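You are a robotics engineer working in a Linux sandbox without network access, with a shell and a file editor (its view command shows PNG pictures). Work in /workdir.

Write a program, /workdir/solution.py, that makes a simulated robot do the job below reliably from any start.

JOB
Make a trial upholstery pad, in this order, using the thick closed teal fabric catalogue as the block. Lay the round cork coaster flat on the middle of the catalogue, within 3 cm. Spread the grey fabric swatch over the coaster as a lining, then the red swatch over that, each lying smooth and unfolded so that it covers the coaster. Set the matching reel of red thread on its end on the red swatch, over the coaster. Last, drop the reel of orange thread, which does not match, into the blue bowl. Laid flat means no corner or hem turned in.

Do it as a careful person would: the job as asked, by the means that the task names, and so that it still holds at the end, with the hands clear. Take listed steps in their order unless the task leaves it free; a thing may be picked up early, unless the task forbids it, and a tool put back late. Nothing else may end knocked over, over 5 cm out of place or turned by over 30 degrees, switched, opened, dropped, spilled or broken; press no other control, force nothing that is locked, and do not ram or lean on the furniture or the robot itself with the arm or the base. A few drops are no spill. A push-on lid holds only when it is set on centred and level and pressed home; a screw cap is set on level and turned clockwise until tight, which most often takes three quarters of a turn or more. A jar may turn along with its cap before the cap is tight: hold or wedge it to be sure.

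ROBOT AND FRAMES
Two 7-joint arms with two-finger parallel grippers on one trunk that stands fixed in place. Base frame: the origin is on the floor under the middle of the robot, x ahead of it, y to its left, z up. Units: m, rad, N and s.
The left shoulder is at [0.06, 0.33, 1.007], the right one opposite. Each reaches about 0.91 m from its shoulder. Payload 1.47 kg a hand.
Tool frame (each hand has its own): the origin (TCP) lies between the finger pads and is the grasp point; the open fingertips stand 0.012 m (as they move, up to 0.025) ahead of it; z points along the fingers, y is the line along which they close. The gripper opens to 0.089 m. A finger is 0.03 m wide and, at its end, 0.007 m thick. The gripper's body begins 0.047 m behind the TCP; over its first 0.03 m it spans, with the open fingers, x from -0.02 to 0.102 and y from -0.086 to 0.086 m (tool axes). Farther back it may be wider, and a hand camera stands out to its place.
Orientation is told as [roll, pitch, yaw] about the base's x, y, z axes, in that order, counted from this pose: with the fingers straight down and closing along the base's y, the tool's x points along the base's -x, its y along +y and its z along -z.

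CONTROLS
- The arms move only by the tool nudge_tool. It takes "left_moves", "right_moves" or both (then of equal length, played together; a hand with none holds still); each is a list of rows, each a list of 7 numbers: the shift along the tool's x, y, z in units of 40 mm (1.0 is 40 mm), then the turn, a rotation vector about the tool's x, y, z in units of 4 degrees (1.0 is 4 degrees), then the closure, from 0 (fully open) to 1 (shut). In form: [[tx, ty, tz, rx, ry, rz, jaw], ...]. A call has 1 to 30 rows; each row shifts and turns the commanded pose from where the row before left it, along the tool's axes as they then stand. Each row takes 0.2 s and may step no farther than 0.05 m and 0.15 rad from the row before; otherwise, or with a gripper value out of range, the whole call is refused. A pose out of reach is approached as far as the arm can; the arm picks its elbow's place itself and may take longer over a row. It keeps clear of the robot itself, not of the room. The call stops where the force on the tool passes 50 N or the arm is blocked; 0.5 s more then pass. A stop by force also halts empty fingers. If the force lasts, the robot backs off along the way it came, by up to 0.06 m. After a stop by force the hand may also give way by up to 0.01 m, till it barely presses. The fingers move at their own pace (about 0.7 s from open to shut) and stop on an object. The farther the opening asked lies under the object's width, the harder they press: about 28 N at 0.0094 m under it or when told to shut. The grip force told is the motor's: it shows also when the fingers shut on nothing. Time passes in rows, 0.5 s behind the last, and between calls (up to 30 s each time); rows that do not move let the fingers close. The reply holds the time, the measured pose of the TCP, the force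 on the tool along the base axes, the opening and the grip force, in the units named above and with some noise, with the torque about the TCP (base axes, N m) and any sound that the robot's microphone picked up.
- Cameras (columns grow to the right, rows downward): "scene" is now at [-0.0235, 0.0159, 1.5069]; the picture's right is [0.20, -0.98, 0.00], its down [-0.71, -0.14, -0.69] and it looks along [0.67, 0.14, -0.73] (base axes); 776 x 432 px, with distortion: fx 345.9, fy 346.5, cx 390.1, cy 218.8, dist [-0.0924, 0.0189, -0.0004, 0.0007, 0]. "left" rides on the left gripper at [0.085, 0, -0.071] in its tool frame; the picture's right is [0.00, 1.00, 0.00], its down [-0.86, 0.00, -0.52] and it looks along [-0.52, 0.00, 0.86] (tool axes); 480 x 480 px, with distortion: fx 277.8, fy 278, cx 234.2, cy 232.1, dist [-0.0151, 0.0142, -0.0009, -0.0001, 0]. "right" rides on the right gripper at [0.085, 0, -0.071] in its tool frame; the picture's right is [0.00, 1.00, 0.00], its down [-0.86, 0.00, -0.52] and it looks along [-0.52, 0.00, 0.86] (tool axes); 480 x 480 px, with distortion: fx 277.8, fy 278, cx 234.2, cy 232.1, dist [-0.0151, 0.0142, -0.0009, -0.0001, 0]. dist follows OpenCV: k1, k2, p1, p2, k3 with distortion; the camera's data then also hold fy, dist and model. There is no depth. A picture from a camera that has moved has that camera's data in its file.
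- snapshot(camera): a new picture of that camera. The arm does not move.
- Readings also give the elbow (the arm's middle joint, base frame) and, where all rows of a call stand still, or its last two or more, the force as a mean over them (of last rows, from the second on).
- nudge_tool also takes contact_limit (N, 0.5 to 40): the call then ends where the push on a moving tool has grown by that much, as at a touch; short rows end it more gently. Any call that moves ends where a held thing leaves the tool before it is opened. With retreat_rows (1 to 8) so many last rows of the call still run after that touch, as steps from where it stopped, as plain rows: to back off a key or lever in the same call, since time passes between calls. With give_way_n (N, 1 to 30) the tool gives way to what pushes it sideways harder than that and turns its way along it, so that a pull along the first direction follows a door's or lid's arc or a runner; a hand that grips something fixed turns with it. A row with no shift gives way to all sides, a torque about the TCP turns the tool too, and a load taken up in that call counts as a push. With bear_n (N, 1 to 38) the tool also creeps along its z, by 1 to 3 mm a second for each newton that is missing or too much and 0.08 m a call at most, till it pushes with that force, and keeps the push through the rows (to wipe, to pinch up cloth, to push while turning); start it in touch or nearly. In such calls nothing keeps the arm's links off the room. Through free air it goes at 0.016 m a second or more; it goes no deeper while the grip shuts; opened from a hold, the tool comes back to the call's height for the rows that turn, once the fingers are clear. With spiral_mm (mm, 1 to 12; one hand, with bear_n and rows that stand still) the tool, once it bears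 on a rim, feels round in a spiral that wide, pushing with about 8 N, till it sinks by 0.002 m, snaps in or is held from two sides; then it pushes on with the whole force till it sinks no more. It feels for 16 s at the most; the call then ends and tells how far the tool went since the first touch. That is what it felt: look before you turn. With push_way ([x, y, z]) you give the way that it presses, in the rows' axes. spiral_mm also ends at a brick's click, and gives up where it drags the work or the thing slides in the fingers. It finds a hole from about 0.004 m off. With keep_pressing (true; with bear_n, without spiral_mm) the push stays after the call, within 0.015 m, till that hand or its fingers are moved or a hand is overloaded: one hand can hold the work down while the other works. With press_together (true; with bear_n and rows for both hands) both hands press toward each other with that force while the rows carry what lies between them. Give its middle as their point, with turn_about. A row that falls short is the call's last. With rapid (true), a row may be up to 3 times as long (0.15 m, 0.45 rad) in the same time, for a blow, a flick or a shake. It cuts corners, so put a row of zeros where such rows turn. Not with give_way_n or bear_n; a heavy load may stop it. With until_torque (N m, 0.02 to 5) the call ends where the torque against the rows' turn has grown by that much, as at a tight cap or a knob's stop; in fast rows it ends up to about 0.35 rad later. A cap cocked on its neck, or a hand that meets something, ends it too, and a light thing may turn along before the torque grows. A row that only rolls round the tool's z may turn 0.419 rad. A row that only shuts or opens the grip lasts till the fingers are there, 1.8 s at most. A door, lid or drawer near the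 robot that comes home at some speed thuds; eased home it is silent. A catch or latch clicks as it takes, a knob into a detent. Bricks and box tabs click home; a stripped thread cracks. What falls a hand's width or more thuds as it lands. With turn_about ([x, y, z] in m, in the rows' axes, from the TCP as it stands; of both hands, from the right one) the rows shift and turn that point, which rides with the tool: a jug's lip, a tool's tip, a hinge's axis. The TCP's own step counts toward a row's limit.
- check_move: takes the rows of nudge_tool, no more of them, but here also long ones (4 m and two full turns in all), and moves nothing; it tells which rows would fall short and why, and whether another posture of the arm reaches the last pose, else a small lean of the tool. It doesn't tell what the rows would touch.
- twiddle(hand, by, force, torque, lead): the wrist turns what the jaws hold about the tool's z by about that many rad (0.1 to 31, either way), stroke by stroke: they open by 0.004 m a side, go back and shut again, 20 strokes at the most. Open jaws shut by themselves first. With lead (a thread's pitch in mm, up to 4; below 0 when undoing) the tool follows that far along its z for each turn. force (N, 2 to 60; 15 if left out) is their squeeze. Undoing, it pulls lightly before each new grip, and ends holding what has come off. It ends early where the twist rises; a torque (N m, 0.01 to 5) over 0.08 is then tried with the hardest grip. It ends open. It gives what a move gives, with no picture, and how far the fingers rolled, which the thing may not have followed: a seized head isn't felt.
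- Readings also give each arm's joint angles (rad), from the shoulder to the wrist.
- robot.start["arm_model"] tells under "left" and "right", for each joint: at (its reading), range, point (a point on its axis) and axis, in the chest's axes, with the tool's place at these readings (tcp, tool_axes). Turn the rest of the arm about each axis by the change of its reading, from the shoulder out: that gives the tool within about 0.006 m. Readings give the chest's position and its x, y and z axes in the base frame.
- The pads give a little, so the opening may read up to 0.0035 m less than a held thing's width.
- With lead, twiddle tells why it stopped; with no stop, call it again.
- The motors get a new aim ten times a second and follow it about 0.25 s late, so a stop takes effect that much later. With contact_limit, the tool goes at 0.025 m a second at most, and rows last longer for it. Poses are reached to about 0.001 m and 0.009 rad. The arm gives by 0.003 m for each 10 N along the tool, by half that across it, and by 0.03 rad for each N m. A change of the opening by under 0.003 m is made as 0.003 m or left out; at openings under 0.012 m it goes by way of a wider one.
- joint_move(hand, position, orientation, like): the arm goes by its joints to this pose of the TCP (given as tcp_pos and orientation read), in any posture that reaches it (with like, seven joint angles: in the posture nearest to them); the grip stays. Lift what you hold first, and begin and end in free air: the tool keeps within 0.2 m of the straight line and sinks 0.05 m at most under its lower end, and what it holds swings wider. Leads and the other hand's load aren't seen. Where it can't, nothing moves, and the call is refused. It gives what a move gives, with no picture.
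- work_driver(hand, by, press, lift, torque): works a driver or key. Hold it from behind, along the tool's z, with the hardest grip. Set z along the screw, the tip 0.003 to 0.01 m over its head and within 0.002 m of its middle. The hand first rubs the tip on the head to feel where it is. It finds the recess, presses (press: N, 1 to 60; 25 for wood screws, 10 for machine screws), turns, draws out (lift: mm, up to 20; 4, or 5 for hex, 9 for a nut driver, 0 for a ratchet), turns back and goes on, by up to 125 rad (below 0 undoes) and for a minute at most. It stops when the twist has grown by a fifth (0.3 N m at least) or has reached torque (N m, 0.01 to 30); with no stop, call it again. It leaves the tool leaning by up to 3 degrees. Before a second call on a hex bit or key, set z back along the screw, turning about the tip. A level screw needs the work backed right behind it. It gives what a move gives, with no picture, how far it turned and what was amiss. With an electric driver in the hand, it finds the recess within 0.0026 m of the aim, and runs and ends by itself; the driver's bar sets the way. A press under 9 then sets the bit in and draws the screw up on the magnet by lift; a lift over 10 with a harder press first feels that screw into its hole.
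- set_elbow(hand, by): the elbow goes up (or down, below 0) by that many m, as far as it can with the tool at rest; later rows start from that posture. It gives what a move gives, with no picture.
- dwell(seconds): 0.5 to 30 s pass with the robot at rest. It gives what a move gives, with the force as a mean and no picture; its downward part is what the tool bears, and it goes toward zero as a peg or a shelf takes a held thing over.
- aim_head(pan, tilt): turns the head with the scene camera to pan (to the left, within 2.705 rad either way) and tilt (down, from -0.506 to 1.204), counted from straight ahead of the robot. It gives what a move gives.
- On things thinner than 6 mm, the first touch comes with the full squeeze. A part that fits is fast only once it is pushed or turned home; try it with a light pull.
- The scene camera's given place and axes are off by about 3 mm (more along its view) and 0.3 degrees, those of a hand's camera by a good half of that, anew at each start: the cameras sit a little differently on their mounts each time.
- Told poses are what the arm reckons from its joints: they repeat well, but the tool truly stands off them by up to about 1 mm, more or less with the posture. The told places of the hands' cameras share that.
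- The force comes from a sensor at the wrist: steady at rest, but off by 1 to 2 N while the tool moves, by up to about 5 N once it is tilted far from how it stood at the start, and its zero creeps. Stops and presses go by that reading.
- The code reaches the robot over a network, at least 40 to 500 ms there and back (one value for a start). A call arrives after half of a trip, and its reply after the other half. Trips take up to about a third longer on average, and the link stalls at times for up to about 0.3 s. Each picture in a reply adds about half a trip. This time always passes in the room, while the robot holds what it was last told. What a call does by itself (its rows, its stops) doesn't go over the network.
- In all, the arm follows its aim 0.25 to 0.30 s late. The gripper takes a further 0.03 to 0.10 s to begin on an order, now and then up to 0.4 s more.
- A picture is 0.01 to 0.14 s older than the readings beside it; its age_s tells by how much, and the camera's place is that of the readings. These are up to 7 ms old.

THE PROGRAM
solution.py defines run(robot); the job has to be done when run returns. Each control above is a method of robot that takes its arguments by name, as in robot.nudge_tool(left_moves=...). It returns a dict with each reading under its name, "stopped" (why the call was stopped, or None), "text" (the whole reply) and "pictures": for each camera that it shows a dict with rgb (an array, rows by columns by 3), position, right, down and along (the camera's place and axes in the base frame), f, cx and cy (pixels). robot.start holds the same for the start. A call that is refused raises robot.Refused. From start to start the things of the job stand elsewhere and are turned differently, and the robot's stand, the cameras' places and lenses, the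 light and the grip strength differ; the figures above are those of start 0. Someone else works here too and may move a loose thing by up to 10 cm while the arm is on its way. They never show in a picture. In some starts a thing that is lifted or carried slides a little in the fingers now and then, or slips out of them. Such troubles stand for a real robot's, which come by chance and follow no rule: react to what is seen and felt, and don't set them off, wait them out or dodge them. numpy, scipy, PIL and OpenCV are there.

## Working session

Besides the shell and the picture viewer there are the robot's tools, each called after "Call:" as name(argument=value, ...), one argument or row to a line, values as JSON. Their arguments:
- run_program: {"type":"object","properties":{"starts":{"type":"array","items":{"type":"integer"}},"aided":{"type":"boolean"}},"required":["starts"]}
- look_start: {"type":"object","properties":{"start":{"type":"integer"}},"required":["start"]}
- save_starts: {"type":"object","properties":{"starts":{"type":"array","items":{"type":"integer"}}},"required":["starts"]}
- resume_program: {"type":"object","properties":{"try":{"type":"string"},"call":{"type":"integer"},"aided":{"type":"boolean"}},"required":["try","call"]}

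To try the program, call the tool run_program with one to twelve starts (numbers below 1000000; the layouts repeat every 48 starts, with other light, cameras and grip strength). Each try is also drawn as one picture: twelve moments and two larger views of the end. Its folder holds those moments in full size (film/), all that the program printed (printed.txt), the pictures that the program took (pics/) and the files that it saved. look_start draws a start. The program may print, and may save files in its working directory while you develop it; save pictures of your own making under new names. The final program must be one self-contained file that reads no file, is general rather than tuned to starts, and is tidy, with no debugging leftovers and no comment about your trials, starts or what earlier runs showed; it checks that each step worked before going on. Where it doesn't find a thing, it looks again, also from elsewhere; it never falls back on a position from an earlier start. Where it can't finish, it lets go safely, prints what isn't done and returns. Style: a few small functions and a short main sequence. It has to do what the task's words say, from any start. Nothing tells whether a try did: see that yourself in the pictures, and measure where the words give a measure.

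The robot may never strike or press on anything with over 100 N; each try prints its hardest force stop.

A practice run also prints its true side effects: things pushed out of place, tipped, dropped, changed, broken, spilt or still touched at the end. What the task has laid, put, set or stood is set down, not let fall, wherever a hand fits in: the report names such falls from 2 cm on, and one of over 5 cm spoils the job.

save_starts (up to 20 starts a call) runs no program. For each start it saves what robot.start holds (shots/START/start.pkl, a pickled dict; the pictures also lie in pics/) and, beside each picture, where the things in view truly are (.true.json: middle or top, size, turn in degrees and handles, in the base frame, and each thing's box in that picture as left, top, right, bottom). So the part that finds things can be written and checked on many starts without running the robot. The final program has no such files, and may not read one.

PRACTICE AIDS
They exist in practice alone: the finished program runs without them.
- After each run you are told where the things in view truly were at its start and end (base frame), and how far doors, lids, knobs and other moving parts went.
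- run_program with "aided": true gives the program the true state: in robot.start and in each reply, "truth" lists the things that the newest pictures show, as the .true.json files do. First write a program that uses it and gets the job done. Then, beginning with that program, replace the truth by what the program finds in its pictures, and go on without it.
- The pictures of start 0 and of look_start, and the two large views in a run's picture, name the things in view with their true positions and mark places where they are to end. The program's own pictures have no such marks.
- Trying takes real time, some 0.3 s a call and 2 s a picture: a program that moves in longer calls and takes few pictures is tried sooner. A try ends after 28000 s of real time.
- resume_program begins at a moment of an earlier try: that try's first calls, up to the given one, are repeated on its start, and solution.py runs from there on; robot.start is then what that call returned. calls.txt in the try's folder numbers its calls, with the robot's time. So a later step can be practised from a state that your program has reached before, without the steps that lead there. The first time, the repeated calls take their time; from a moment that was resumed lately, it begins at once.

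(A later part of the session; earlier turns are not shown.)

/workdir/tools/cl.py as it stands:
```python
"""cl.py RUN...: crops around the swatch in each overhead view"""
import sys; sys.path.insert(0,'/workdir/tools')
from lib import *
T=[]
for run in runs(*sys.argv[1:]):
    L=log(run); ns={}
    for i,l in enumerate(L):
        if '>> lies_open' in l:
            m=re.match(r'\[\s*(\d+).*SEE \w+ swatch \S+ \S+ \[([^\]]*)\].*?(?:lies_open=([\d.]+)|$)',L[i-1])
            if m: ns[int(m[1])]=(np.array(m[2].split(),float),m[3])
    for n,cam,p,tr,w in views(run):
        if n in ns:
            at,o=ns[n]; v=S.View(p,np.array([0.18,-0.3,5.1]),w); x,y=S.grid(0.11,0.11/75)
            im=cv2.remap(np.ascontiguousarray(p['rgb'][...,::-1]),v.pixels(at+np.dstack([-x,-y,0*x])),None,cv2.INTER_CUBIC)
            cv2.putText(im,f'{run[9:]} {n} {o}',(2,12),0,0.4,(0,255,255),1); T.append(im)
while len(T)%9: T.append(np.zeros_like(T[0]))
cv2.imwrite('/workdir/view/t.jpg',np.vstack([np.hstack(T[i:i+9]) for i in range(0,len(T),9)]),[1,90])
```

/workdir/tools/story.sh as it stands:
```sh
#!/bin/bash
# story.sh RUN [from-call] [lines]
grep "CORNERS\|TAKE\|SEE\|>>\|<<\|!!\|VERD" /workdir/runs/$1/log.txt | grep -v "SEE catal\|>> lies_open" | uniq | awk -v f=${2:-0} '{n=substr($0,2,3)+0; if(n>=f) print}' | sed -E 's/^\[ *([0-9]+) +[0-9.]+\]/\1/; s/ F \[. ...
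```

Call:
run_program(
  starts=[6001,6002,6003,6004,6005,6006,6007,6008,6009,6010,6011,6012],
  aided=true,
)

```text
start 6001: the program ran to its end; ended at 335 s after 190 calls; force stops 0; side effects: none; picture: runs/087_start6001/film.png
truly, at the start (base frame, m): coaster middle [0.464, 0.333, 0.753], turned 51.0 degrees; fabric catalogue middle [0.509, 0.041, 0.764], turned 4.0 degrees; fabric swatch middle [0.746, 0.089, 0.751], its own corners [[0.679, 0.153, 0.751], [0.683, 0.024, 0.751], [0.812, 0.026, 0.751], [0.808, 0.155, 0.751]], 100% lying open; coaster top [0.464, 0.333, 0.756], turned 51.0 degrees; fabric swatch middle [0.746, -0.071, 0.751], its own corners [[0.684, -0.002, 0.752], [0.678, -0.132, 0.751], [0.807, -0.139, 0.751], [0.813, -0.009, 0.751]], 100% lying open; thread spool middle [0.623, -0.195, 0.771], turned -170.0 degrees; thread spool middle [0.48, -0.146, 0.771], turned 84.0 degrees; slop bowl middle [0.451, -0.433, 0.793], turned -170.0 degrees; fabric catalogue cover middle [0.509, 0.044, 0.776], turned to -0.0 degrees (shut 0.0, open 178.0)
truly, at the end (base frame, m): fabric catalogue middle [0.509, 0.04, 0.764], turned 4.0 degrees; fabric swatch middle [0.502, 0.031, 0.783], its own corners [[0.427, 0.084, 0.779], [0.455, -0.042, 0.779], [0.574, -0.023, 0.779], [0.551, 0.104, 0.781]], 100% lying open; coaster top [0.507, 0.038, 0.784], turned 80.0 degrees; fabric swatch middle [0.5, 0.034, 0.789], its own corners [[0.435, -0.027, 0.779], [0.563, -0.028, 0.784], [0.552, 0.096, 0.785], [0.445, 0.097, 0.779]], 92% lying open; thread spool middle [0.623, -0.195, 0.771], turned -170.0 degrees; thread spool middle [0.48, -0.146, 0.771], turned 84.0 degrees; slop bowl middle [0.451, -0.433, 0.793], turned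 -170.0 degrees
truly, parts that move: fabric catalogue cover turns from 0 (shut) to 178 (open) degrees: -0 at the start, -0 to -0 on the way, -0 at the end; sewing drawer slides from 0 (shut) to 320 (open) mm: 0 at the start, 0 to 0 on the way, 0 at the end; sticky lint roll turns from 0 (shut) to 360 (open) degrees: -0 at the start, -0 to -0 on the way, -0 at the end; dial turns from 0 (shut) to 355 (open) degrees: 0 at the start, 0 to 0 on the way, 0 at the end

start 6002: the program ran to its end; ended at 334 s after 154 calls; force stops 0; side effects: none; picture: runs/087_start6002/film.png
truly, at the start (base frame, m): coaster middle [0.544, 0.41, 0.753], turned -28.0 degrees; fabric catalogue middle [0.658, 0.021, 0.764], turned -91.0 degrees; fabric swatch middle [0.846, 0.139, 0.751], its own corners [[0.779, 0.203, 0.751], [0.783, 0.074, 0.751], [0.912, 0.076, 0.751], [0.908, 0.205, 0.751]], 100% lying open; coaster top [0.544, 0.41, 0.756], turned -28.0 degrees; fabric swatch middle [0.846, -0.021, 0.751], its own corners [[0.784, 0.047, 0.752], [0.778, -0.082, 0.751], [0.907, -0.089, 0.751], [0.913, 0.04, 0.751]], 100% lying open; thread spool middle [0.576, -0.253, 0.771], turned -138.0 degrees; thread spool middle [0.655, -0.287, 0.771], turned -177.0 degrees; slop bowl middle [0.619, -0.493, 0.793], turned -159.0 degrees; fabric catalogue cover middle [0.661, 0.021, 0.776], turned to -0.0 degrees (shut 0.0, open 178.0)
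truly, at the end (base frame, m): fabric catalogue middle [0.658, 0.021, 0.764], turned -91.0 degrees; fabric swatch middle [0.66, 0.014, 0.783], its own corners [[0.598, 0.08, 0.779], [0.596, -0.05, 0.779], [0.725, -0.05, 0.779], [0.721, 0.079, 0.779]], 100% lying open; coaster top [0.659, 0.017, 0.784], turned 7.0 degrees; fabric swatch middle [0.66, 0.019, 0.786], its own corners [[0.583, 0.068, 0.78], [0.614, -0.057, 0.78], [0.733, -0.031, 0.78], [0.706, 0.093, 0.779]], 100% lying open; thread spool middle [0.576, -0.253, 0.771], turned -138.0 degrees; thread spool middle [0.655, -0.287, 0.771], turned -177.0 degrees; slop bowl middle [0.619, -0.493, 0.793], turned -159.0 degrees
truly, parts that move: fabric catalogue cover turns from 0 (shut) to 178 (open) degrees: -0 at the start, -0 to -0 on the way, -0 at the end; sewing drawer slides from 0 (shut) to 320 (open) mm: 0 at the start, 0 to 0 on the way, 0 at the end; sticky lint roll turns from 0 (shut) to 360 (open) degrees: -0 at the start, -0 to -0 on the way, -0 at the end; dial turns from 0 (shut) to 355 (open) degrees: 0 at the start, 0 to 0 on the way, 0 at the end

start 6003: the program ran to its end; ended at 355 s after 180 calls; force stops 0; side effects: none; picture: runs/087_start6003/film.png
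truly, at the start (base frame, m): coaster middle [0.552, 0.323, 0.753], turned 71.0 degrees; fabric catalogue middle [0.547, 0.047, 0.764], turned 124.0 degrees; fabric swatch middle [0.796, 0.139, 0.751], its own corners [[0.729, 0.203, 0.751], [0.733, 0.074, 0.751], [0.862, 0.076, 0.751], [0.858, 0.205, 0.751]], 100% lying open; coaster top [0.552, 0.323, 0.756], turned 71.0 degrees; fabric swatch middle [0.796, -0.021, 0.751], its own corners [[0.734, 0.048, 0.752], [0.728, -0.082, 0.751], [0.857, -0.089, 0.751], [0.863, 0.041, 0.751]], 100% lying open; thread spool middle [0.459, -0.324, 0.771], turned -14.0 degrees; thread spool middle [0.652, -0.207, 0.771], turned 133.0 degrees; slop bowl middle [0.615, -0.463, 0.793], turned -82.0 degrees; fabric catalogue cover middle [0.544, 0.045, 0.776], turned to -0.0 degrees (shut 0.0, open 178.0)
truly, at the end (base frame, m): fabric catalogue middle [0.547, 0.047, 0.764], turned 124.0 degrees; fabric swatch middle [0.553, 0.044, 0.784], its own corners [[0.566, 0.133, 0.779], [0.464, 0.054, 0.779], [0.537, -0.042, 0.779], [0.641, 0.035, 0.779]], 98% lying open; coaster top [0.548, 0.044, 0.784], turned 98.0 degrees; fabric swatch middle [0.551, 0.04, 0.787], its own corners [[0.46, 0.052, 0.781], [0.539, -0.047, 0.779], [0.639, 0.025, 0.779], [0.564, 0.129, 0.781]], 100% lying open; thread spool middle [0.459, -0.324, 0.771], turned -14.0 degrees; thread spool middle [0.652, -0.207, 0.771], turned 133.0 degrees; slop bowl middle [0.615, -0.463, 0.793], turned -82.0 degrees
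truly, parts that move: fabric catalogue cover turns from 0 (shut) to 178 (open) degrees: -0 at the start, -0 to -0 on the way, -0 at the end; sewing drawer slides from 0 (shut) to 320 (open) mm: 0 at the start, 0 to 0 on the way, 0 at the end; sticky lint roll turns from 0 (shut) to 360 (open) degrees: -0 at the start, -0 to -0 on the way, -0 at the end; dial turns from 0 (shut) to 355 (open) degrees: 0 at the start, 0 to 0 on the way, 0 at the end

start 6004: the program ran to its end; ended at 361 s after 174 calls; force stops 0; side effects: none; picture: runs/087_start6004/film.png
truly, at the start (base frame, m): coaster middle [0.559, 0.408, 0.753], turned -94.0 degrees; fabric catalogue middle [0.505, 0.144, 0.764], turned -76.0 degrees; fabric swatch middle [0.746, 0.039, 0.751], its own corners [[0.679, 0.103, 0.751], [0.683, -0.026, 0.751], [0.812, -0.024, 0.751], [0.808, 0.105, 0.751]], 100% lying open; coaster top [0.559, 0.408, 0.756], turned -94.0 degrees; fabric swatch middle [0.746, -0.121, 0.751], its own corners [[0.684, -0.053, 0.752], [0.678, -0.182, 0.751], [0.807, -0.189, 0.751], [0.813, -0.06, 0.751]], 100% lying open; thread spool middle [0.541, -0.255, 0.771], turned 114.0 degrees; thread spool middle [0.426, -0.358, 0.771], turned 81.0 degrees; slop bowl middle [0.469, -0.495, 0.793], turned 80.0 degrees; fabric catalogue cover middle [0.508, 0.144, 0.776], turned to -0.0 degrees (shut 0.0, open 178.0)
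truly, at the end (base frame, m): fabric catalogue middle [0.505, 0.144, 0.764], turned -76.0 degrees; fabric swatch middle [0.496, 0.143, 0.783], its own corners [[0.418, 0.191, 0.779], [0.451, 0.066, 0.779], [0.57, 0.093, 0.779], [0.541, 0.219, 0.779]], 100% lying open; coaster top [0.502, 0.143, 0.784], turned -65.0 degrees; fabric swatch middle [0.502, 0.142, 0.786], its own corners [[0.425, 0.191, 0.781], [0.456, 0.066, 0.781], [0.576, 0.095, 0.784], [0.546, 0.219, 0.78]], 100% lying open; thread spool middle [0.541, -0.255, 0.771], turned 114.0 degrees; thread spool middle [0.426, -0.358, 0.771], turned 81.0 degrees; slop bowl middle [0.469, -0.495, 0.793], turned 80.0 degrees
truly, parts that move: fabric catalogue cover turns from 0 (shut) to 178 (open) degrees: -0 at the start, -0 to -0 on the way, -0 at the end; sewing drawer slides from 0 (shut) to 320 (open) mm: 0 at the start, 0 to 0 on the way, 0 at the end; sticky lint roll turns from 0 (shut) to 360 (open) degrees: -0 at the start, -0 to -0 on the way, -0 at the end; dial turns from 0 (shut) to 355 (open) degrees: 0 at the start, 0 to 0 on the way, 0 at the end

start 6005: the program ran to its end; ended at 309 s after 152 calls; force stops 0; side effects: none; picture: runs/087_start6005/film.png
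truly, at the start (base frame, m): coaster middle [0.643, 0.293, 0.753], turned -49.0 degrees; fabric catalogue middle [0.581, -0.08, 0.764], turned -64.0 degrees; fabric swatch middle [0.846, 0.039, 0.751], its own corners [[0.779, 0.103, 0.751], [0.783, -0.026, 0.751], [0.912, -0.024, 0.751], [0.908, 0.105, 0.751]], 100% lying open; coaster top [0.643, 0.293, 0.756], turned -49.0 degrees; fabric swatch middle [0.846, -0.121, 0.751], its own corners [[0.784, -0.052, 0.752], [0.778, -0.182, 0.751], [0.907, -0.189, 0.751], [0.913, -0.059, 0.751]], 100% lying open; thread spool middle [0.746, -0.205, 0.771], turned -121.0 degrees; thread spool middle [0.64, -0.358, 0.771], turned 117.0 degrees; slop bowl middle [0.558, -0.515, 0.793], turned 97.0 degrees; fabric catalogue cover middle [0.584, -0.078, 0.776], turned to -0.0 degrees (shut 0.0, open 178.0)
truly, at the end (base frame, m): fabric catalogue middle [0.581, -0.08, 0.764], turned -64.0 degrees; fabric swatch middle [0.586, -0.073, 0.783], its own corners [[0.625, 0.009, 0.779], [0.504, -0.036, 0.779], [0.55, -0.155, 0.779], [0.668, -0.105, 0.779]], 100% lying open; coaster top [0.583, -0.084, 0.784], turned -28.0 degrees; fabric swatch middle [0.583, -0.074, 0.786], its own corners [[0.495, -0.051, 0.779], [0.562, -0.16, 0.78], [0.67, -0.097, 0.78], [0.603, 0.012, 0.779]], 100% lying open; thread spool middle [0.746, -0.205, 0.771], turned -121.0 degrees; thread spool middle [0.64, -0.358, 0.771], turned 117.0 degrees; slop bowl middle [0.558, -0.515, 0.793], turned 97.0 degrees
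truly, parts that move: fabric catalogue cover turns from 0 (shut) to 178 (open) degrees: -0 at the start, -0 to -0 on the way, -0 at the end; sewing drawer slides from 0 (shut) to 320 (open) mm: 0 at the start, 0 to 0 on the way, 0 at the end; sticky lint roll turns from 0 (shut) to 360 (open) degrees: -0 at the start, -0 to -0 on the way, -0 at the end; dial turns from 0 (shut) to 355 (open) degrees: 0 at the start, 0 to 0 on the way, 0 at the end

start 6006: the program ran to its end; ended at 484 s after 263 calls; force stops 0; side effects: none; picture: runs/087_start6006/film.png
truly, at the start (base frame, m): coaster middle [0.623, 0.451, 0.753], turned -83.0 degrees; fabric catalogue middle [0.554, 0.243, 0.764], turned 77.0 degrees; fabric swatch middle [0.796, 0.089, 0.751], its own corners [[0.729, 0.153, 0.751], [0.733, 0.024, 0.751], [0.862, 0.026, 0.751], [0.858, 0.155, 0.751]], 100% lying open; coaster top [0.623, 0.451, 0.756], turned -83.0 degrees; fabric swatch middle [0.796, -0.071, 0.751], its own corners [[0.734, -0.002, 0.752], [0.728, -0.132, 0.751], [0.857, -0.139, 0.751], [0.863, -0.009, 0.751]], 100% lying open; thread spool middle [0.704, -0.253, 0.771], turned -29.0 degrees; thread spool middle [0.464, -0.158, 0.771], turned -93.0 degrees; slop bowl middle [0.592, -0.487, 0.793], turned 132.0 degrees; fabric catalogue cover middle [0.551, 0.243, 0.776], turned to -0.0 degrees (shut 0.0, open 178.0)
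truly, at the end (base frame, m): fabric catalogue middle [0.554, 0.243, 0.764], turned 77.0 degrees; fabric swatch middle [0.56, 0.231, 0.784], its own corners [[0.489, 0.174, 0.779], [0.615, 0.163, 0.779], [0.628, 0.287, 0.779], [0.502, 0.297, 0.779]], 98% lying open; coaster top [0.554, 0.24, 0.784], turned -53.0 degrees; fabric swatch middle [0.554, 0.24, 0.787], its own corners [[0.483, 0.183, 0.779], [0.612, 0.174, 0.781], [0.626, 0.291, 0.78], [0.5, 0.31, 0.779]], 99% lying open; thread spool middle [0.704, -0.253, 0.771], turned -29.0 degrees; thread spool middle [0.464, -0.158, 0.771], turned -93.0 degrees; slop bowl middle [0.592, -0.487, 0.793], turned 132.0 degrees
truly, parts that move: fabric catalogue cover turns from 0 (shut) to 178 (open) degrees: -0 at the start, -0 to -0 on the way, -0 at the end; sewing drawer slides from 0 (shut) to 320 (open) mm: 0 at the start, 0 to 0 on the way, 0 at the end; sticky lint roll turns from 0 (shut) to 360 (open) degrees: -0 at the start, -0 to -0 on the way, -0 at the end; dial turns from 0 (shut) to 355 (open) degrees: 0 at the start, 0 to 0 on the way, 0 at the end

start 6007: the program ran to its end; ended at 380 s after 186 calls; force stops 0; side effects: none; picture: runs/087_start6007/film.png
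truly, at the start (base frame, m): coaster middle [0.663, 0.301, 0.753], turned 46.0 degrees; fabric catalogue middle [0.571, -0.091, 0.764], turned -91.0 degrees; fabric swatch middle [0.846, 0.089, 0.751], its own corners [[0.779, 0.153, 0.751], [0.783, 0.024, 0.751], [0.912, 0.026, 0.751], [0.908, 0.155, 0.751]], 100% lying open; coaster top [0.663, 0.301, 0.756], turned 46.0 degrees; fabric swatch middle [0.846, -0.071, 0.751], its own corners [[0.784, -0.003, 0.752], [0.778, -0.132, 0.751], [0.907, -0.139, 0.751], [0.913, -0.01, 0.751]], 100% lying open; thread spool middle [0.586, -0.368, 0.771], turned -175.0 degrees; thread spool middle [0.697, -0.107, 0.771], turned -76.0 degrees; slop bowl middle [0.594, -0.496, 0.793], turned -147.0 degrees; fabric catalogue cover middle [0.575, -0.091, 0.776], turned to -0.0 degrees (shut 0.0, open 178.0)
truly, at the end (base frame, m): fabric catalogue middle [0.571, -0.091, 0.764], turned -91.0 degrees; fabric swatch middle [0.573, -0.094, 0.784], its own corners [[0.515, -0.025, 0.779], [0.506, -0.155, 0.779], [0.634, -0.161, 0.779], [0.636, -0.032, 0.779]], 100% lying open; coaster top [0.575, -0.097, 0.784], turned 78.0 degrees; fabric swatch middle [0.58, -0.107, 0.787], its own corners [[0.521, -0.039, 0.782], [0.515, -0.168, 0.78], [0.638, -0.175, 0.779], [0.643, -0.046, 0.779]], 99% lying open; thread spool middle [0.586, -0.368, 0.771], turned -175.0 degrees; thread spool middle [0.697, -0.107, 0.771], turned -76.0 degrees; slop bowl middle [0.594, -0.496, 0.793], turned -147.0 degrees
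truly, parts that move: fabric catalogue cover turns from 0 (shut) to 178 (open) degrees: -0 at the start, -0 to -0 on the way, -0 at the end; sewing drawer slides from 0 (shut) to 320 (open) mm: 0 at the start, 0 to 0 on the way, 0 at the end; sticky lint roll turns from 0 (shut) to 360 (open) degrees: -0 at the start, -0 to -0 on the way, -0 at the end; dial turns from 0 (shut) to 355 (open) degrees: 0 at the start, 0 to 0 on the way, 0 at the end

start 6008: the program ran to its end; ended at 274 s after 153 calls; force stops 0; side effects: none; picture: runs/087_start6008/film.png
truly, at the start (base frame, m): coaster middle [0.705, 0.432, 0.753], turned -30.0 degrees; fabric catalogue middle [0.637, 0.142, 0.764], turned -95.0 degrees; fabric swatch middle [0.846, 0.089, 0.751], its own corners [[0.779, 0.153, 0.751], [0.783, 0.024, 0.751], [0.912, 0.026, 0.751], [0.908, 0.155, 0.751]], 100% lying open; coaster top [0.705, 0.432, 0.756], turned -30.0 degrees; fabric swatch middle [0.846, -0.071, 0.751], its own corners [[0.784, -0.003, 0.752], [0.778, -0.132, 0.751], [0.907, -0.139, 0.751], [0.913, -0.01, 0.751]], 100% lying open; thread spool middle [0.535, -0.229, 0.771], turned -139.0 degrees; thread spool middle [0.582, -0.13, 0.771], turned 29.0 degrees; slop bowl middle [0.665, -0.297, 0.793], turned -169.0 degrees
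truly, at the end (base frame, m): fabric catalogue middle [0.637, 0.142, 0.764], turned -95.0 degrees; fabric swatch middle [0.64, 0.147, 0.783], its own corners [[0.579, 0.216, 0.779], [0.573, 0.087, 0.779], [0.702, 0.081, 0.779], [0.703, 0.21, 0.779]], 100% lying open; coaster top [0.639, 0.14, 0.784], turned -2.0 degrees; fabric swatch middle [0.647, 0.149, 0.785], its own corners [[0.574, 0.092, 0.786], [0.703, 0.078, 0.781], [0.717, 0.204, 0.779], [0.593, 0.219, 0.78]], 100% lying open; thread spool middle [0.535, -0.229, 0.771], turned -139.0 degrees; thread spool middle [0.582, -0.13, 0.771], turned 29.0 degrees; slop bowl middle [0.665, -0.297, 0.793], turned -169.0 degrees
truly, parts that move: fabric catalogue cover turns from 0 (shut) to 178 (open) degrees: -0 at the start, -0 to -0 on the way, -0 at the end; sewing drawer slides from 0 (shut) to 320 (open) mm: 0 at the start, 0 to 0 on the way, 0 at the end; sticky lint roll turns from 0 (shut) to 360 (open) degrees: -0 at the start, -0 to -0 on the way, -0 at the end; dial turns from 0 (shut) to 355 (open) degrees: 0 at the start, 0 to 0 on the way, 0 at the end

start 6009: the program ran to its end; ended at 342 s after 196 calls; force stops 0; side effects: none; picture: runs/087_start6009/film.png
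truly, at the start (base frame, m): coaster middle [0.472, 0.295, 0.753], turned 172.0 degrees; fabric catalogue middle [0.483, 0.025, 0.764], turned 79.0 degrees; fabric swatch middle [0.746, 0.089, 0.751], its own corners [[0.679, 0.153, 0.751], [0.683, 0.024, 0.751], [0.812, 0.026, 0.751], [0.808, 0.155, 0.751]], 100% lying open; coaster top [0.472, 0.295, 0.756], turned 172.0 degrees; fabric swatch middle [0.746, -0.071, 0.751], its own corners [[0.684, -0.003, 0.752], [0.678, -0.132, 0.751], [0.807, -0.139, 0.751], [0.813, -0.01, 0.751]], 100% lying open; thread spool middle [0.638, -0.241, 0.771], turned -56.0 degrees; thread spool middle [0.542, -0.157, 0.771], turned 52.0 degrees; slop bowl middle [0.463, -0.338, 0.793], turned -171.0 degrees; fabric catalogue cover middle [0.48, 0.025, 0.776], turned to -0.0 degrees (shut 0.0, open 178.0)
truly, at the end (base frame, m): fabric catalogue middle [0.483, 0.025, 0.764], turned 79.0 degrees; fabric swatch middle [0.484, 0.022, 0.783], its own corners [[0.423, 0.09, 0.779], [0.419, -0.039, 0.779], [0.543, -0.046, 0.779], [0.551, 0.083, 0.779]], 100% lying open; coaster top [0.484, 0.023, 0.784], turned -159.0 degrees; fabric swatch middle [0.49, 0.021, 0.786], its own corners [[0.425, 0.086, 0.785], [0.429, -0.043, 0.78], [0.552, -0.042, 0.781], [0.548, 0.085, 0.783]], 98% lying open; thread spool middle [0.638, -0.241, 0.771], turned -56.0 degrees; thread spool middle [0.542, -0.157, 0.771], turned 52.0 degrees; slop bowl middle [0.463, -0.338, 0.793], turned -171.0 degrees
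truly, parts that move: fabric catalogue cover turns from 0 (shut) to 178 (open) degrees: -0 at the start, -0 to -0 on the way, -0 at the end; sewing drawer slides from 0 (shut) to 320 (open) mm: 0 at the start, 0 to 0 on the way, 0 at the end; sticky lint roll turns from 0 (shut) to 360 (open) degrees: -0 at the start, -0 to -0 on the way, -0 at the end; dial turns from 0 (shut) to 355 (open) degrees: 0 at the start, 0 to 0 on the way, 0 at the end

start 6010: the program ran to its end; ended at 321 s after 162 calls; force stops 0; side effects: none; picture: runs/087_start6010/film.png
truly, at the start (base frame, m): coaster middle [0.711, 0.282, 0.753], turned -87.0 degrees; fabric catalogue middle [0.595, 0.049, 0.764], turned -90.0 degrees; fabric swatch middle [0.846, 0.089, 0.751], its own corners [[0.779, 0.153, 0.751], [0.783, 0.024, 0.751], [0.912, 0.026, 0.751], [0.908, 0.155, 0.751]], 100% lying open; coaster top [0.711, 0.282, 0.756], turned -87.0 degrees; fabric swatch middle [0.846, -0.071, 0.751], its own corners [[0.784, -0.003, 0.752], [0.778, -0.132, 0.751], [0.907, -0.139, 0.751], [0.913, -0.01, 0.751]], 100% lying open; thread spool middle [0.505, -0.251, 0.771], turned -31.0 degrees; thread spool middle [0.554, -0.311, 0.771], turned -132.0 degrees; slop bowl middle [0.608, -0.479, 0.793], turned 131.0 degrees; fabric catalogue cover middle [0.598, 0.049, 0.776], turned to -0.0 degrees (shut 0.0, open 178.0)
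truly, at the end (base frame, m): fabric catalogue middle [0.595, 0.049, 0.764], turned -90.0 degrees; fabric swatch middle [0.595, 0.046, 0.783], its own corners [[0.527, 0.107, 0.779], [0.539, -0.022, 0.779], [0.662, -0.015, 0.779], [0.651, 0.112, 0.779]], 99% lying open; coaster top [0.595, 0.045, 0.784], turned -65.0 degrees; fabric swatch middle [0.595, 0.061, 0.786], its own corners [[0.53, 0.126, 0.779], [0.533, -0.003, 0.78], [0.655, -0.005, 0.781], [0.659, 0.124, 0.779]], 100% lying open; thread spool middle [0.505, -0.251, 0.771], turned -31.0 degrees; thread spool middle [0.554, -0.311, 0.771], turned -132.0 degrees; slop bowl middle [0.608, -0.479, 0.793], turned 131.0 degrees
truly, parts that move: fabric catalogue cover turns from 0 (shut) to 178 (open) degrees: -0 at the start, -0 to -0 on the way, -0 at the end; sewing drawer slides from 0 (shut) to 320 (open) mm: 0 at the start, 0 to 0 on the way, 0 at the end; sticky lint roll turns from 0 (shut) to 360 (open) degrees: -0 at the start, -0 to -0 on the way, -0 at the end; dial turns from 0 (shut) to 355 (open) degrees: 0 at the start, 0 to 0 on the way, 0 at the end

start 6011: the program ran to its end; ended at 879 s after 370 calls; force stops 0; side effects: none; picture: runs/087_start6011/film.png
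truly, at the start (base frame, m): coaster middle [0.66, 0.389, 0.753], turned 87.0 degrees; fabric catalogue middle [0.575, -0.053, 0.764], turned -176.0 degrees; fabric swatch middle [0.846, 0.039, 0.751], its own corners [[0.779, 0.103, 0.751], [0.783, -0.026, 0.751], [0.912, -0.024, 0.751], [0.908, 0.105, 0.751]], 100% lying open; coaster top [0.66, 0.389, 0.756], turned 87.0 degrees; fabric swatch middle [0.846, -0.121, 0.751], its own corners [[0.784, -0.053, 0.752], [0.778, -0.182, 0.751], [0.907, -0.189, 0.751], [0.913, -0.06, 0.751]], 100% lying open; thread spool middle [0.619, -0.298, 0.771], turned -30.0 degrees; thread spool middle [0.72, -0.382, 0.771], turned -88.0 degrees; slop bowl middle [0.58, -0.426, 0.793], turned 27.0 degrees; fabric catalogue cover middle [0.575, -0.056, 0.776], turned to -0.0 degrees (shut 0.0, open 178.0)
truly, at the end (base frame, m): coaster middle [0.574, -0.053, 0.781], turned 110.0 degrees; fabric catalogue middle [0.575, -0.053, 0.764], turned -176.0 degrees; fabric swatch middle [0.575, -0.064, 0.784], its own corners [[0.632, 0.008, 0.779], [0.506, -0.011, 0.779], [0.519, -0.133, 0.779], [0.645, -0.118, 0.779]], 99% lying open; coaster top [0.574, -0.053, 0.784], turned 110.0 degrees; fabric swatch middle [0.85, -0.134, 0.754], its own corners [[0.929, -0.096, 0.752], [0.817, -0.056, 0.752], [0.768, -0.169, 0.756], [0.886, -0.211, 0.752]], 92% lying open; thread spool middle [0.619, -0.298, 0.771], turned -30.0 degrees; thread spool middle [0.72, -0.382, 0.771], turned -88.0 degrees; slop bowl middle [0.58, -0.426, 0.793], turned 27.0 degrees
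truly, parts that move: fabric catalogue cover turns from 0 (shut) to 178 (open) degrees: -0 at the start, -0 to -0 on the way, -0 at the end; sewing drawer slides from 0 (shut) to 320 (open) mm: 0 at the start, 0 to 0 on the way, 0 at the end; sticky lint roll turns from 0 (shut) to 360 (open) degrees: -0 at the start, -0 to -0 on the way, -0 at the end; dial turns from 0 (shut) to 355 (open) degrees: 0 at the start, 0 to 0 on the way, 0 at the end
Stopped: the red swatch does not come to its place. Not done: spread the red swatch.

start 6012: the program ran to its end; ended at 400 s after 225 calls; force stops 0; side effects: none; picture: runs/087_start6012/film.png
truly, at the start (base frame, m): coaster middle [0.621, 0.377, 0.753], turned 51.0 degrees; fabric catalogue middle [0.599, -0.044, 0.764], turned 3.0 degrees; fabric swatch middle [0.846, 0.039, 0.751], its own corners [[0.779, 0.103, 0.751], [0.783, -0.026, 0.751], [0.912, -0.024, 0.751], [0.908, 0.105, 0.751]], 100% lying open; coaster top [0.621, 0.377, 0.756], turned 51.0 degrees; fabric swatch middle [0.846, -0.121, 0.751], its own corners [[0.784, -0.053, 0.752], [0.778, -0.182, 0.751], [0.907, -0.189, 0.751], [0.913, -0.06, 0.751]], 100% lying open; thread spool middle [0.754, -0.273, 0.771], turned 8.0 degrees; thread spool middle [0.546, -0.295, 0.771], turned -83.0 degrees; slop bowl middle [0.575, -0.595, 0.793], turned -74.0 degrees; fabric catalogue cover middle [0.599, -0.04, 0.776], turned to -0.0 degrees (shut 0.0, open 178.0)
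truly, at the end (base frame, m): fabric catalogue middle [0.599, -0.044, 0.764], turned 3.0 degrees; fabric swatch middle [0.612, -0.051, 0.783], its own corners [[0.543, 0.009, 0.779], [0.553, -0.119, 0.779], [0.682, -0.11, 0.779], [0.668, 0.019, 0.779]], 100% lying open; coaster top [0.608, -0.048, 0.784], turned 79.0 degrees; fabric swatch middle [0.609, -0.05, 0.786], its own corners [[0.675, 0.013, 0.781], [0.547, 0.013, 0.78], [0.546, -0.11, 0.779], [0.669, -0.115, 0.78]], 97% lying open; thread spool middle [0.754, -0.273, 0.771], turned 8.0 degrees; thread spool middle [0.546, -0.295, 0.771], turned -83.0 degrees; slop bowl middle [0.575, -0.595, 0.793], turned -74.0 degrees
truly, parts that move: fabric catalogue cover turns from 0 (shut) to 178 (open) degrees: -0 at the start, -0 to -0 on the way, -0 at the end; sewing drawer slides from 0 (shut) to 320 (open) mm: 0 at the start, 0 to 0 on the way, 0 at the end; sticky lint roll turns from 0 (shut) to 360 (open) degrees: -0 at the start, -0 to -0 on the way, -0 at the end; dial turns from 0 (shut) to 355 (open) degrees: 0 at the start, 0 to 0 on the way, 0 at the end
```

```bash
cd /workdir; for d in runs/087*; do echo "$(basename $d) $(grep -o "injected.*" $d/log.txt | cut -c15-60 | tr '\n' ';') $(grep VERDICT $d/log.txt | cut -d'|' -f2,3,6)"; done; python3 tools/cl.py 087
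```

```text
087_start6001 ('grey swatch', 'drape') 2;('red swatch', 'drape_over_coaster') 2;  margin 5 open 1.0 top 0.79 | margin -0 open 0.92 top 0.801 | setbacks 4 slips 0 drapes 4 pinches 6
087_start6002 ('grey swatch', 'peel_off') 5;('red swatch', 'peel_off') 5;  margin 12 open 1.0 top 0.791 | margin 11 open 1.0 top 0.792 | setbacks 4 slips 0 drapes 4 pinches 4
087_start6003 ('grey swatch', 'drape_over_coaster') 10;('red swatch', 'peel_off') 4;  margin 9 open 0.98 top 0.789 | margin 9 open 1.0 top 0.792 | setbacks 3 slips 0 drapes 3 pinches 5
087_start6004 ('grey swatch', 'drape_over_coaster') 6;('red swatch', 'drape_over_coaster') 8;  margin 5 open 1.0 top 0.79 | margin 11 open 1.0 top 0.793 | setbacks 3 slips 0 drapes 3 pinches 4
087_start6005 ('grey swatch', 'drape_over_coaster') 4;('red swatch', 'peel_off') 5;  margin 2 open 1.0 top 0.79 | margin 5 open 1.0 top 0.793 | setbacks 3 slips 0 drapes 2 pinches 4
087_start6006 ('grey swatch', 'drape') 9;('red swatch', 'drape_over_coaster') 19;  margin 3 open 0.98 top 0.789 | margin 11 open 0.99 top 0.795 | setbacks 6 slips 2 drapes 7 pinches 7
087_start6007 ('grey swatch', 'drape_over_coaster') 9;('red swatch', 'drape') 14;  margin 10 open 1.0 top 0.791 | margin 5 open 0.99 top 0.794 | setbacks 3 slips 0 drapes 5 pinches 5
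087_start6008 ('grey swatch', 'peel_off') 2;('red swatch', 'drape_over_coaster') 7;  margin 6 open 1.0 top 0.789 | margin 5 open 1.0 top 0.791 | setbacks 3 slips 0 drapes 3 pinches 4
087_start6009 ('grey swatch', 'drape_over_coaster') 2;('red swatch', 'drape_over_coaster') 12;  margin 13 open 1.0 top 0.788 | margin 7 open 0.98 top 0.795 | setbacks 3 slips 0 drapes 5 pinches 5
087_start6010 ('grey swatch', 'drape_over_coaster') 10;('red swatch', 'drape') 19;  margin 12 open 0.99 top 0.789 | margin -1 open 1.0 top 0.796 | setbacks 3 slips 0 drapes 4 pinches 4
087_start6011 ('grey swatch', 'drape_over_coaster') 9;('red swatch', 'drape') 15;  margin 2 open 0.99 top 0.789 | reel 249 tilt 0 
087_start6012 ('grey swatch', 'drape') 21;('red swatch', 'drape_over_coaster') 5;  margin 10 open 1.0 top 0.789 | margin 11 open 0.97 top 0.795 | setbacks 5 slips 0 drapes 6 pinches 6
```

View /workdir/view/t.jpg

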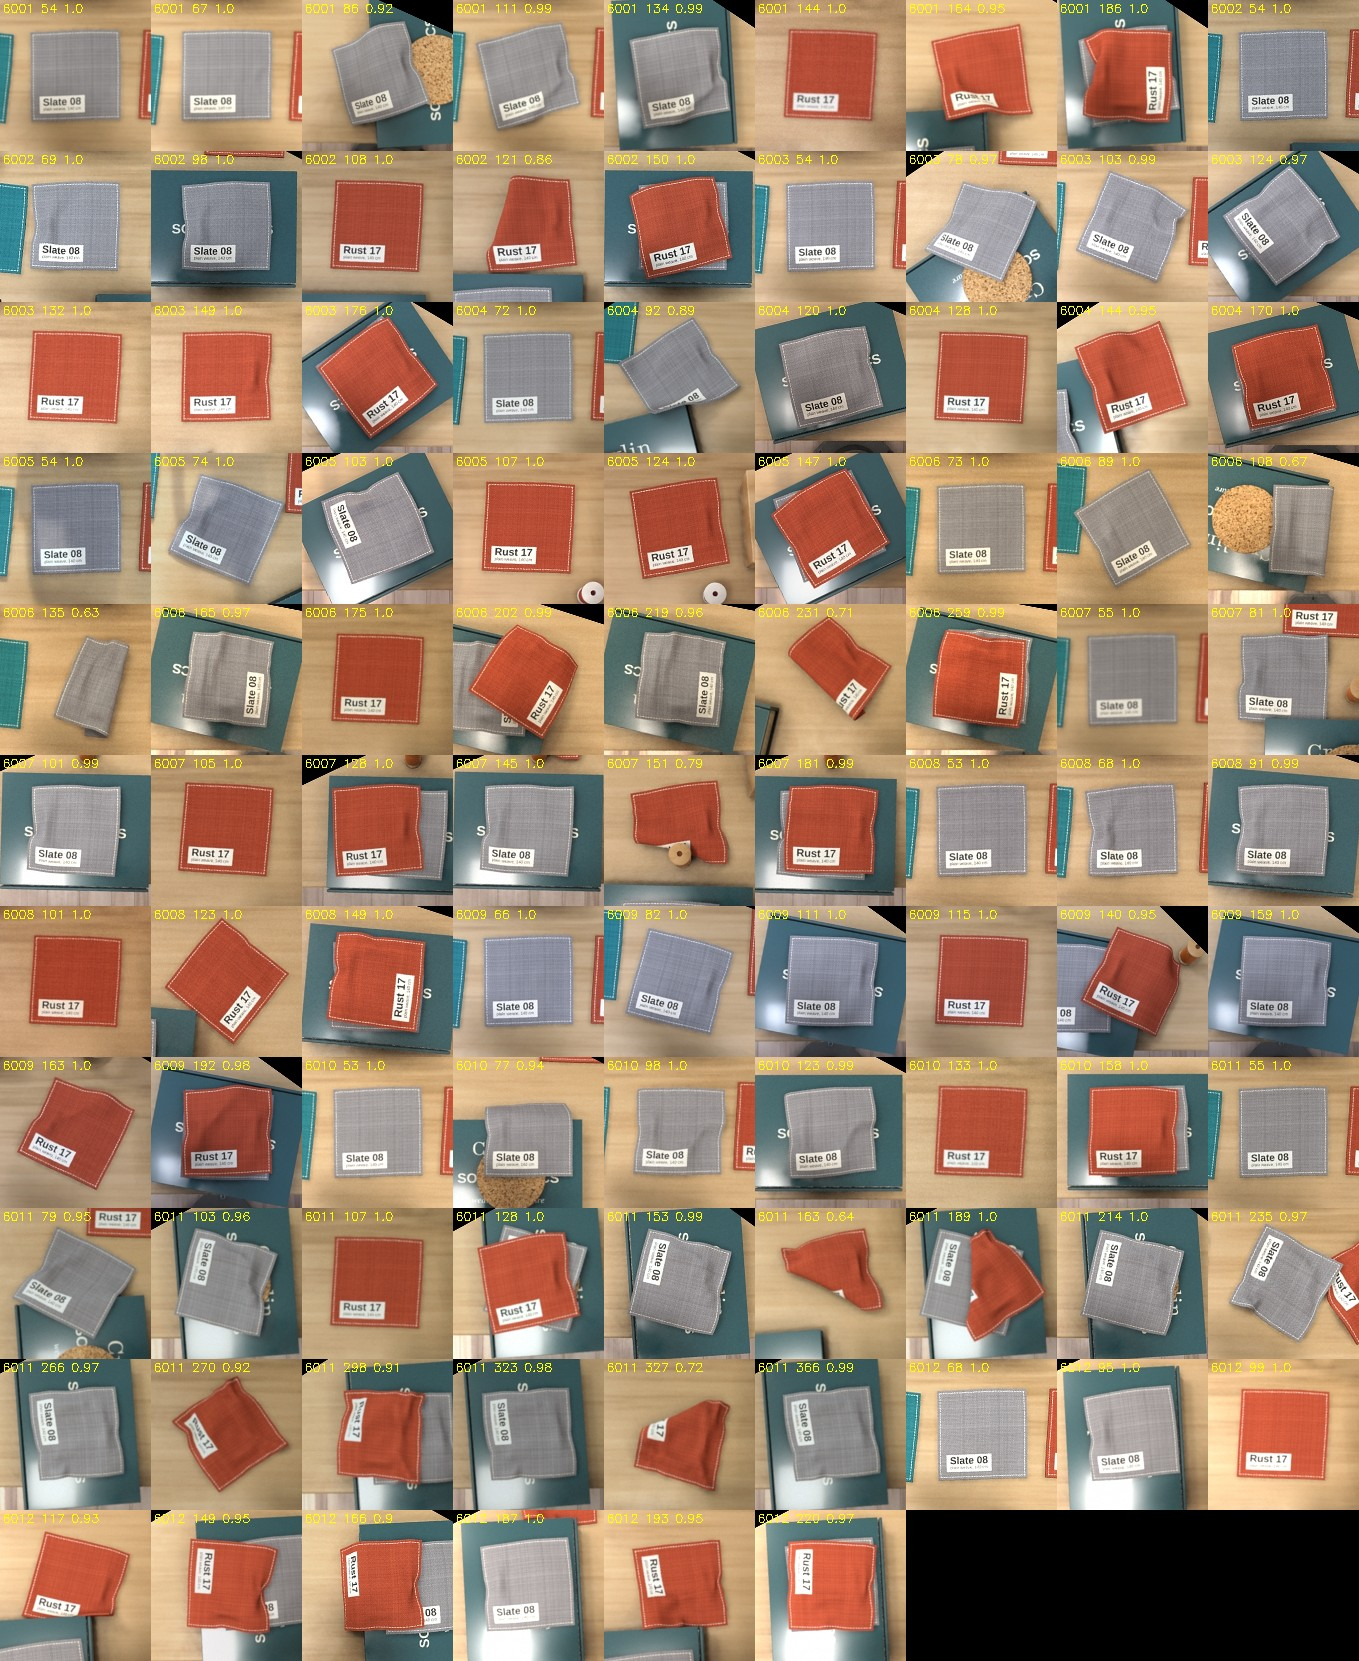

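```bash
cd /workdir; grep "SEE grey" runs/085_start277/log.txt | cut -c1-150 | awk 'NR%2==0' | tail -40; tools/story.sh 087_start6011 100 110 | grep -v "SEE catal" | grep "lies_open\|>> put_back\|>> reach\|drape_over\|RAISED\|inject\|SEE" | cut -c1-120 | head -70
```

```text
[ 13  187.9] SEE grey swatch 0.39 ok [0.746 0.147 0.75 ] 14 err [35. 19.] centre=[0.711, 0.128, 0.766] lies_open=0.46 top_z=0.789
[ 48  257.6] SEE grey swatch 0.36 ok [0.801 0.104 0.75 ] 8 err [37. 19.] centre=[0.764, 0.085, 0.758] lies_open=0.47 top_z=0.775
[ 71  310.2] SEE grey swatch 0.38 ok [0.802 0.118 0.75 ] 15 err [35. 24.] centre=[0.767, 0.094, 0.759] lies_open=0.46 top_z=0.779
[ 92  355.4] SEE grey swatch 0.37 ok [0.827 0.058 0.75 ] -51 err [-26. -24.] centre=[0.853, 0.082, 0.756] lies_open=0.47 top_z=0.765
[ 94  358.0] SEE grey swatch 0.38 ok [0.89  0.102 0.75 ] 7 err [37. 20.] centre=[0.853, 0.082, 0.756] lies_open=0.47 top_z=0.765
[ 96  360.7] SEE grey swatch 0.39 ok [0.889 0.102 0.75 ] 7 err [36. 20.] centre=[0.853, 0.082, 0.756] lies_open=0.47 top_z=0.765
[117  404.8] SEE grey swatch 0.38 ok [0.808 0.114 0.75 ] 24 err [29. 31.] centre=[0.779, 0.083, 0.756] lies_open=0.47 top_z=0.766
[146  461.8] SEE grey swatch 0.40 ok [0.816 0.086 0.75 ] 27 err [26. 31.] centre=[0.79, 0.055, 0.757] lies_open=0.44 top_z=0.77
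[171  514.9] SEE grey swatch 0.39 ok [0.829 0.15  0.75 ] 18 err [32. 27.] centre=[0.797, 0.123, 0.756] lies_open=0.46 top_z=0.771
[173  516.9] SEE grey swatch 0.39 ok [0.827 0.15  0.75 ] 18 err [30. 27.] centre=[0.797, 0.123, 0.756] lies_open=0.46 top_z=0.771
[194  564.6] SEE grey swatch 0.38 ok [0.789 0.124 0.75 ] 32 err [22. 36.] centre=[0.767, 0.088, 0.756] lies_open=0.45 top_z=0.771
[226  625.4] SEE grey swatch 0.38 ok [0.784 0.01  0.75 ] -12 err [ -0. -41.] centre=[0.784, 0.051, 0.756] lies_open=0.46 top_z=0.769
[228  628.2] SEE grey swatch 0.38 ok [0.784 0.011 0.75 ] -13 err [ -0. -40.] centre=[0.784, 0.051, 0.756] lies_open=0.46 top_z=0.769
[253  679.2] SEE grey swatch 0.35 ok [0.82  0.054 0.75 ] -41 err [-20. -32.] centre=[0.84, 0.086, 0.757] lies_open=0.45 top_z=0.767
[255  682.2] SEE grey swatch 0.37 ok [0.871 0.114 0.75 ] 22 err [31. 28.] centre=[0.84, 0.086, 0.757] lies_open=0.45 top_z=0.767
[257  684.5] SEE grey swatch 0.36 ok [0.87  0.114 0.75 ] 22 err [30. 28.] centre=[0.84, 0.086, 0.757] lies_open=0.45 top_z=0.767
[278  729.9] SEE grey swatch 0.37 ok [0.76  0.044 0.75 ] -35 err [-14. -37.] centre=[0.774, 0.081, 0.756] lies_open=0.46 top_z=0.766
[280  732.2] SEE grey swatch 0.38 ok [0.757 0.046 0.75 ] -36 err [-17. -34.] centre=[0.774, 0.081, 0.756] lies_open=0.46 top_z=0.766
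[303  782.8] SEE grey swatch 0.26 NO [0.751 0.184 0.75 ] -49 err [ 5. 55.] centre=[0.746, 0.129, 0.762] lies_open=0.3 top_z=0.785
[307  790.9] SEE grey swatch 0.44 ok [0.334 0.171 0.75 ] 1 err [-412.   42.] centre=[0.746, 0.129, 0.762] lies_open=0.3 top_z=0.785
[310  797.4] SEE grey swatch 0.30 NO [0.118 0.311 0.75 ] -20 err [-628.  182.] centre=[0.746, 0.129, 0.762] lies_open=0.3 top_z=0.785
[312  801.3] SEE grey swatch 0.21 NO [0.284 0.327 0.75 ] 1 err [-462.  198.] centre=[0.746, 0.129, 0.762] lies_open=0.3 top_z=0.785
[314  804.8] SEE grey swatch 0.34 ok [0.968 0.312 0.75 ] -15 err [172.  63.] centre=[0.796, 0.249, 0.751] lies_open=1.0 top_z=0.752
[316  808.2] SEE grey swatch 0.39 ok [0.957 0.302 0.75 ] -2 err [161.  53.] centre=[0.796, 0.249, 0.751] lies_open=1.0 top_z=0.752
[326  829.8] SEE grey swatch 0.40 ok [0.903 0.299 0.75 ] 1 err [107.  50.] centre=[0.796, 0.249, 0.751] lies_open=1.0 top_z=0.752
[336  852.8] SEE grey swatch 0.41 ok [0.923 0.292 0.75 ] 4 err [127.  43.] centre=[0.796, 0.249, 0.751] lies_open=1.0 top_z=0.752
[350  886.3] SEE grey swatch 0.41 ok [0.926 0.275 0.75 ] 4 err [130.  26.] centre=[0.796, 0.249, 0.751] lies_open=1.0 top_z=0.752
[352  888.6] SEE grey swatch 0.41 ok [0.919 0.29  0.75 ] 4 err [123.  41.] centre=[0.796, 0.249, 0.751] lies_open=1.0 top_z=0.752
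[371  924.0] SEE grey swatch 0.41 ok [0.958 0.277 0.75 ] 13 err [162.  28.] centre=[0.796, 0.249, 0.751] lies_open=1.0 top_z=0.752
[373  926.3] SEE grey swatch 0.40 ok [0.948 0.275 0.75 ] 13 err [152.  26.] centre=[0.796, 0.249, 0.751] lies_open=1.0 top_z=0.752
103 SEE grey swatch 0.72 ok [ 0.574 -0.039  0.778] -14 err [-1.  0.] [0.575, -0.039, 0.786] o0.96 t0.798
103 << lies_open True
107 SEE red swatch 0.74 ok [ 0.844 -0.12   0.75 ] -3 err [-2.  1.] [0.846, -0.121, 0.751] o1.0 t0.752
107 << lies_open True
107 >> reach_for_hem 
113 SEE red swatch 0.52 ok [ 0.845 -0.121  0.75 ] -2 err [-2.  0.] [0.847, -0.121, 0.751] o1.0 t0.752
115 >> drape_over_coaster 
120 !!!! injected slip ('red swatch', 'drape') 15
120 << RAISED drape Setback('the held thing left the tool')
120 << RAISED drape_over_coaster Setback('the held thing left the tool')
128 SEE red swatch 0.71 ok [ 0.569 -0.029  0.778] 10 err [-2. -0.] [0.571, -0.029, 0.786] o1.0 t0.797
128 << lies_open True
128 >> reach_for_hem 
137 >> put_back 
153 SEE grey swatch 0.88 ok [ 0.576 -0.042  0.778] -13 err [ 1. -1.] [0.575, -0.041, 0.784] o0.99 t0.793
153 << lies_open True
161 SEE red swatch 0.47 ok [ 0.758 -0.142  0.75 ] 16 err [-22.   6.] [0.78, -0.148, 0.761] o0.64 t0.775
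163 SEE red swatch 0.46 ok [ 0.759 -0.141  0.75 ] 16 err [-21.   7.] [0.78, -0.148, 0.761] o0.64 t0.775
163 << lies_open False
163 SEE red swatch 0.78 ok [ 0.759 -0.145  0.75 ] 15 err [-21.   3.] [0.78, -0.148, 0.761] o0.64 t0.775
163 SEE red swatch 0.75 ok [ 0.805 -0.171  0.75 ] 150 err [ 25. -23.] [0.78, -0.148, 0.761] o0.64 t0.775
163 SEE red swatch 0.76 ok [ 0.807 -0.168  0.75 ] 152 err [ 27. -20.] [0.78, -0.148, 0.761] o0.64 t0.775
163 SEE red swatch 0.70 ok [ 0.758 -0.138  0.75 ] 290 err [-22.  10.] [0.78, -0.148, 0.761] o0.64 t0.775
163 >> reach_for_hem 
170 >> drape_over_coaster 
175 SEE red swatch 0.57 ok [ 0.571 -0.     0.778] 293 err [-5. 18.] [0.576, -0.018, 0.792] o0.54 t0.807
179 SEE red swatch 0.58 ok [ 0.574 -0.045  0.778] 293 err [-1. -7.] [0.575, -0.038, 0.783] o1.0 t0.788
179 << drape_over_coaster True
189 SEE red swatch 0.47 ok [ 0.573 -0.05   0.778] 39 err [ -2. -14.] [0.575, -0.036, 0.783] o1.0 t0.789
189 << lies_open False
189 >> reach_for_hem 
198 >> put_back 
214 SEE grey swatch 0.89 ok [ 0.576 -0.037  0.778] -13 err [ 2. -1.] [0.574, -0.036, 0.784] o1.0 t0.79
214 << lies_open True
214 >> reach_for_hem 
219 >> put_back 
231 SEE coaster 0.94 ok [ 0.575 -0.054  0.778] 7 err [ 1. -1.] [0.574, -0.053, 0.781] tilt=0
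235 SEE grey swatch 0.79 ok [0.832 0.017 0.75 ] -29 err [ 2. -0.] [0.83, 0.017, 0.753] o0.97 t0.762
235 << lies_open True
235 >> reach_for_hem 
241 SEE grey swatch 0.50 ok [0.828 0.01  0.75 ] -28 err [-3. -7.] [0.831, 0.017, 0.753] o0.97 t0.762
243 >> drape_over_coaster 
248 SEE grey swatch 0.68 ok [ 0.578 -0.066  0.778] 457 err [ 3. -4.] [0.575, -0.062, 0.788] o0.84 t0.803
252 SEE grey swatch 0.68 ok [ 0.576 -0.06   0.778] 456 err [ 4. -5.] [0.572, -0.055, 0.787] o0.85 t0.803
252 << drape_over_coaster True
266 SEE grey swatch 0.72 ok [ 0.571 -0.05   0.778] 4 err [-2.  3.] [0.573, -0.053, 0.785] o0.97 t0.792
266 << lies_open True
270 SEE red swatch 0.62 ok [ 0.824 -0.101  0.75 ] 35 err [-2.  5.] [0.826, -0.106, 0.755] o0.92 t0.765
270 << lies_open False
270 SEE red swatch 0.61 ok [ 0.817 -0.102  0.75 ] 32 err [-9.  4.] [0.826, -0.106, 0.755] o0.92 t0.765
270 SEE red swatch 0.67 ok [ 0.828 -0.137  0.75 ] 102 err [  2. -31.] [0.826, -0.106, 0.755] o0.92 t0.765
270 SEE red swatch 0.77 ok [ 0.829 -0.102  0.75 ] 212 err [3. 4.] [0.826, -0.106, 0.755] o0.92 t0.765
270 SEE red swatch 0.83 ok [ 0.817 -0.101  0.75 ] 310 err [-9.  5.] [0.826, -0.106, 0.755] o0.92 t0.765
270 >> reach_for_hem 
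277 >> drape_over_coaster 
282 SEE red swatch 0.54 ok [ 0.574 -0.103  0.778] 439 err [ -7. -38.] [0.581, -0.065, 0.791] o0.76 t0.805
286 SEE red swatch 0.53 ok [ 0.571 -0.056  0.778] 435 err [-2.  2.] [0.573, -0.058, 0.784] o0.98 t0.79
286 << drape_over_coaster True
296 SEE red swatch 0.59 ok [ 0.579 -0.005  0.778] -4 err [-0.  7.] [0.579, -0.012, 0.787] o0.91 t0.799
298 SEE red swatch 0.64 ok [ 0.58  -0.006  0.778] -4 err [1. 6.] [0.579, -0.012, 0.787] o0.91 t0.799
298 << lies_open False
298 >> reach_for_hem 
311 >> put_back 
323 SEE grey swatch 0.73 ok [ 0.573 -0.055  0.778] 4 err [-1.  2.] [0.574, -0.057, 0.784] o0.98 t0.79
323 << lies_open True
327 SEE red swatch 0.48 ok [ 0.808 -0.128  0.75 ] -12 err [12. 11.] [0.796, -0.139, 0.758] o0.72 t0.773
327 << lies_open False
327 SEE red swatch 0.72 ok [ 0.773 -0.155  0.75 ] 35 err [-23. -16.] [0.796, -0.139, 0.758] o0.72 t0.773
```

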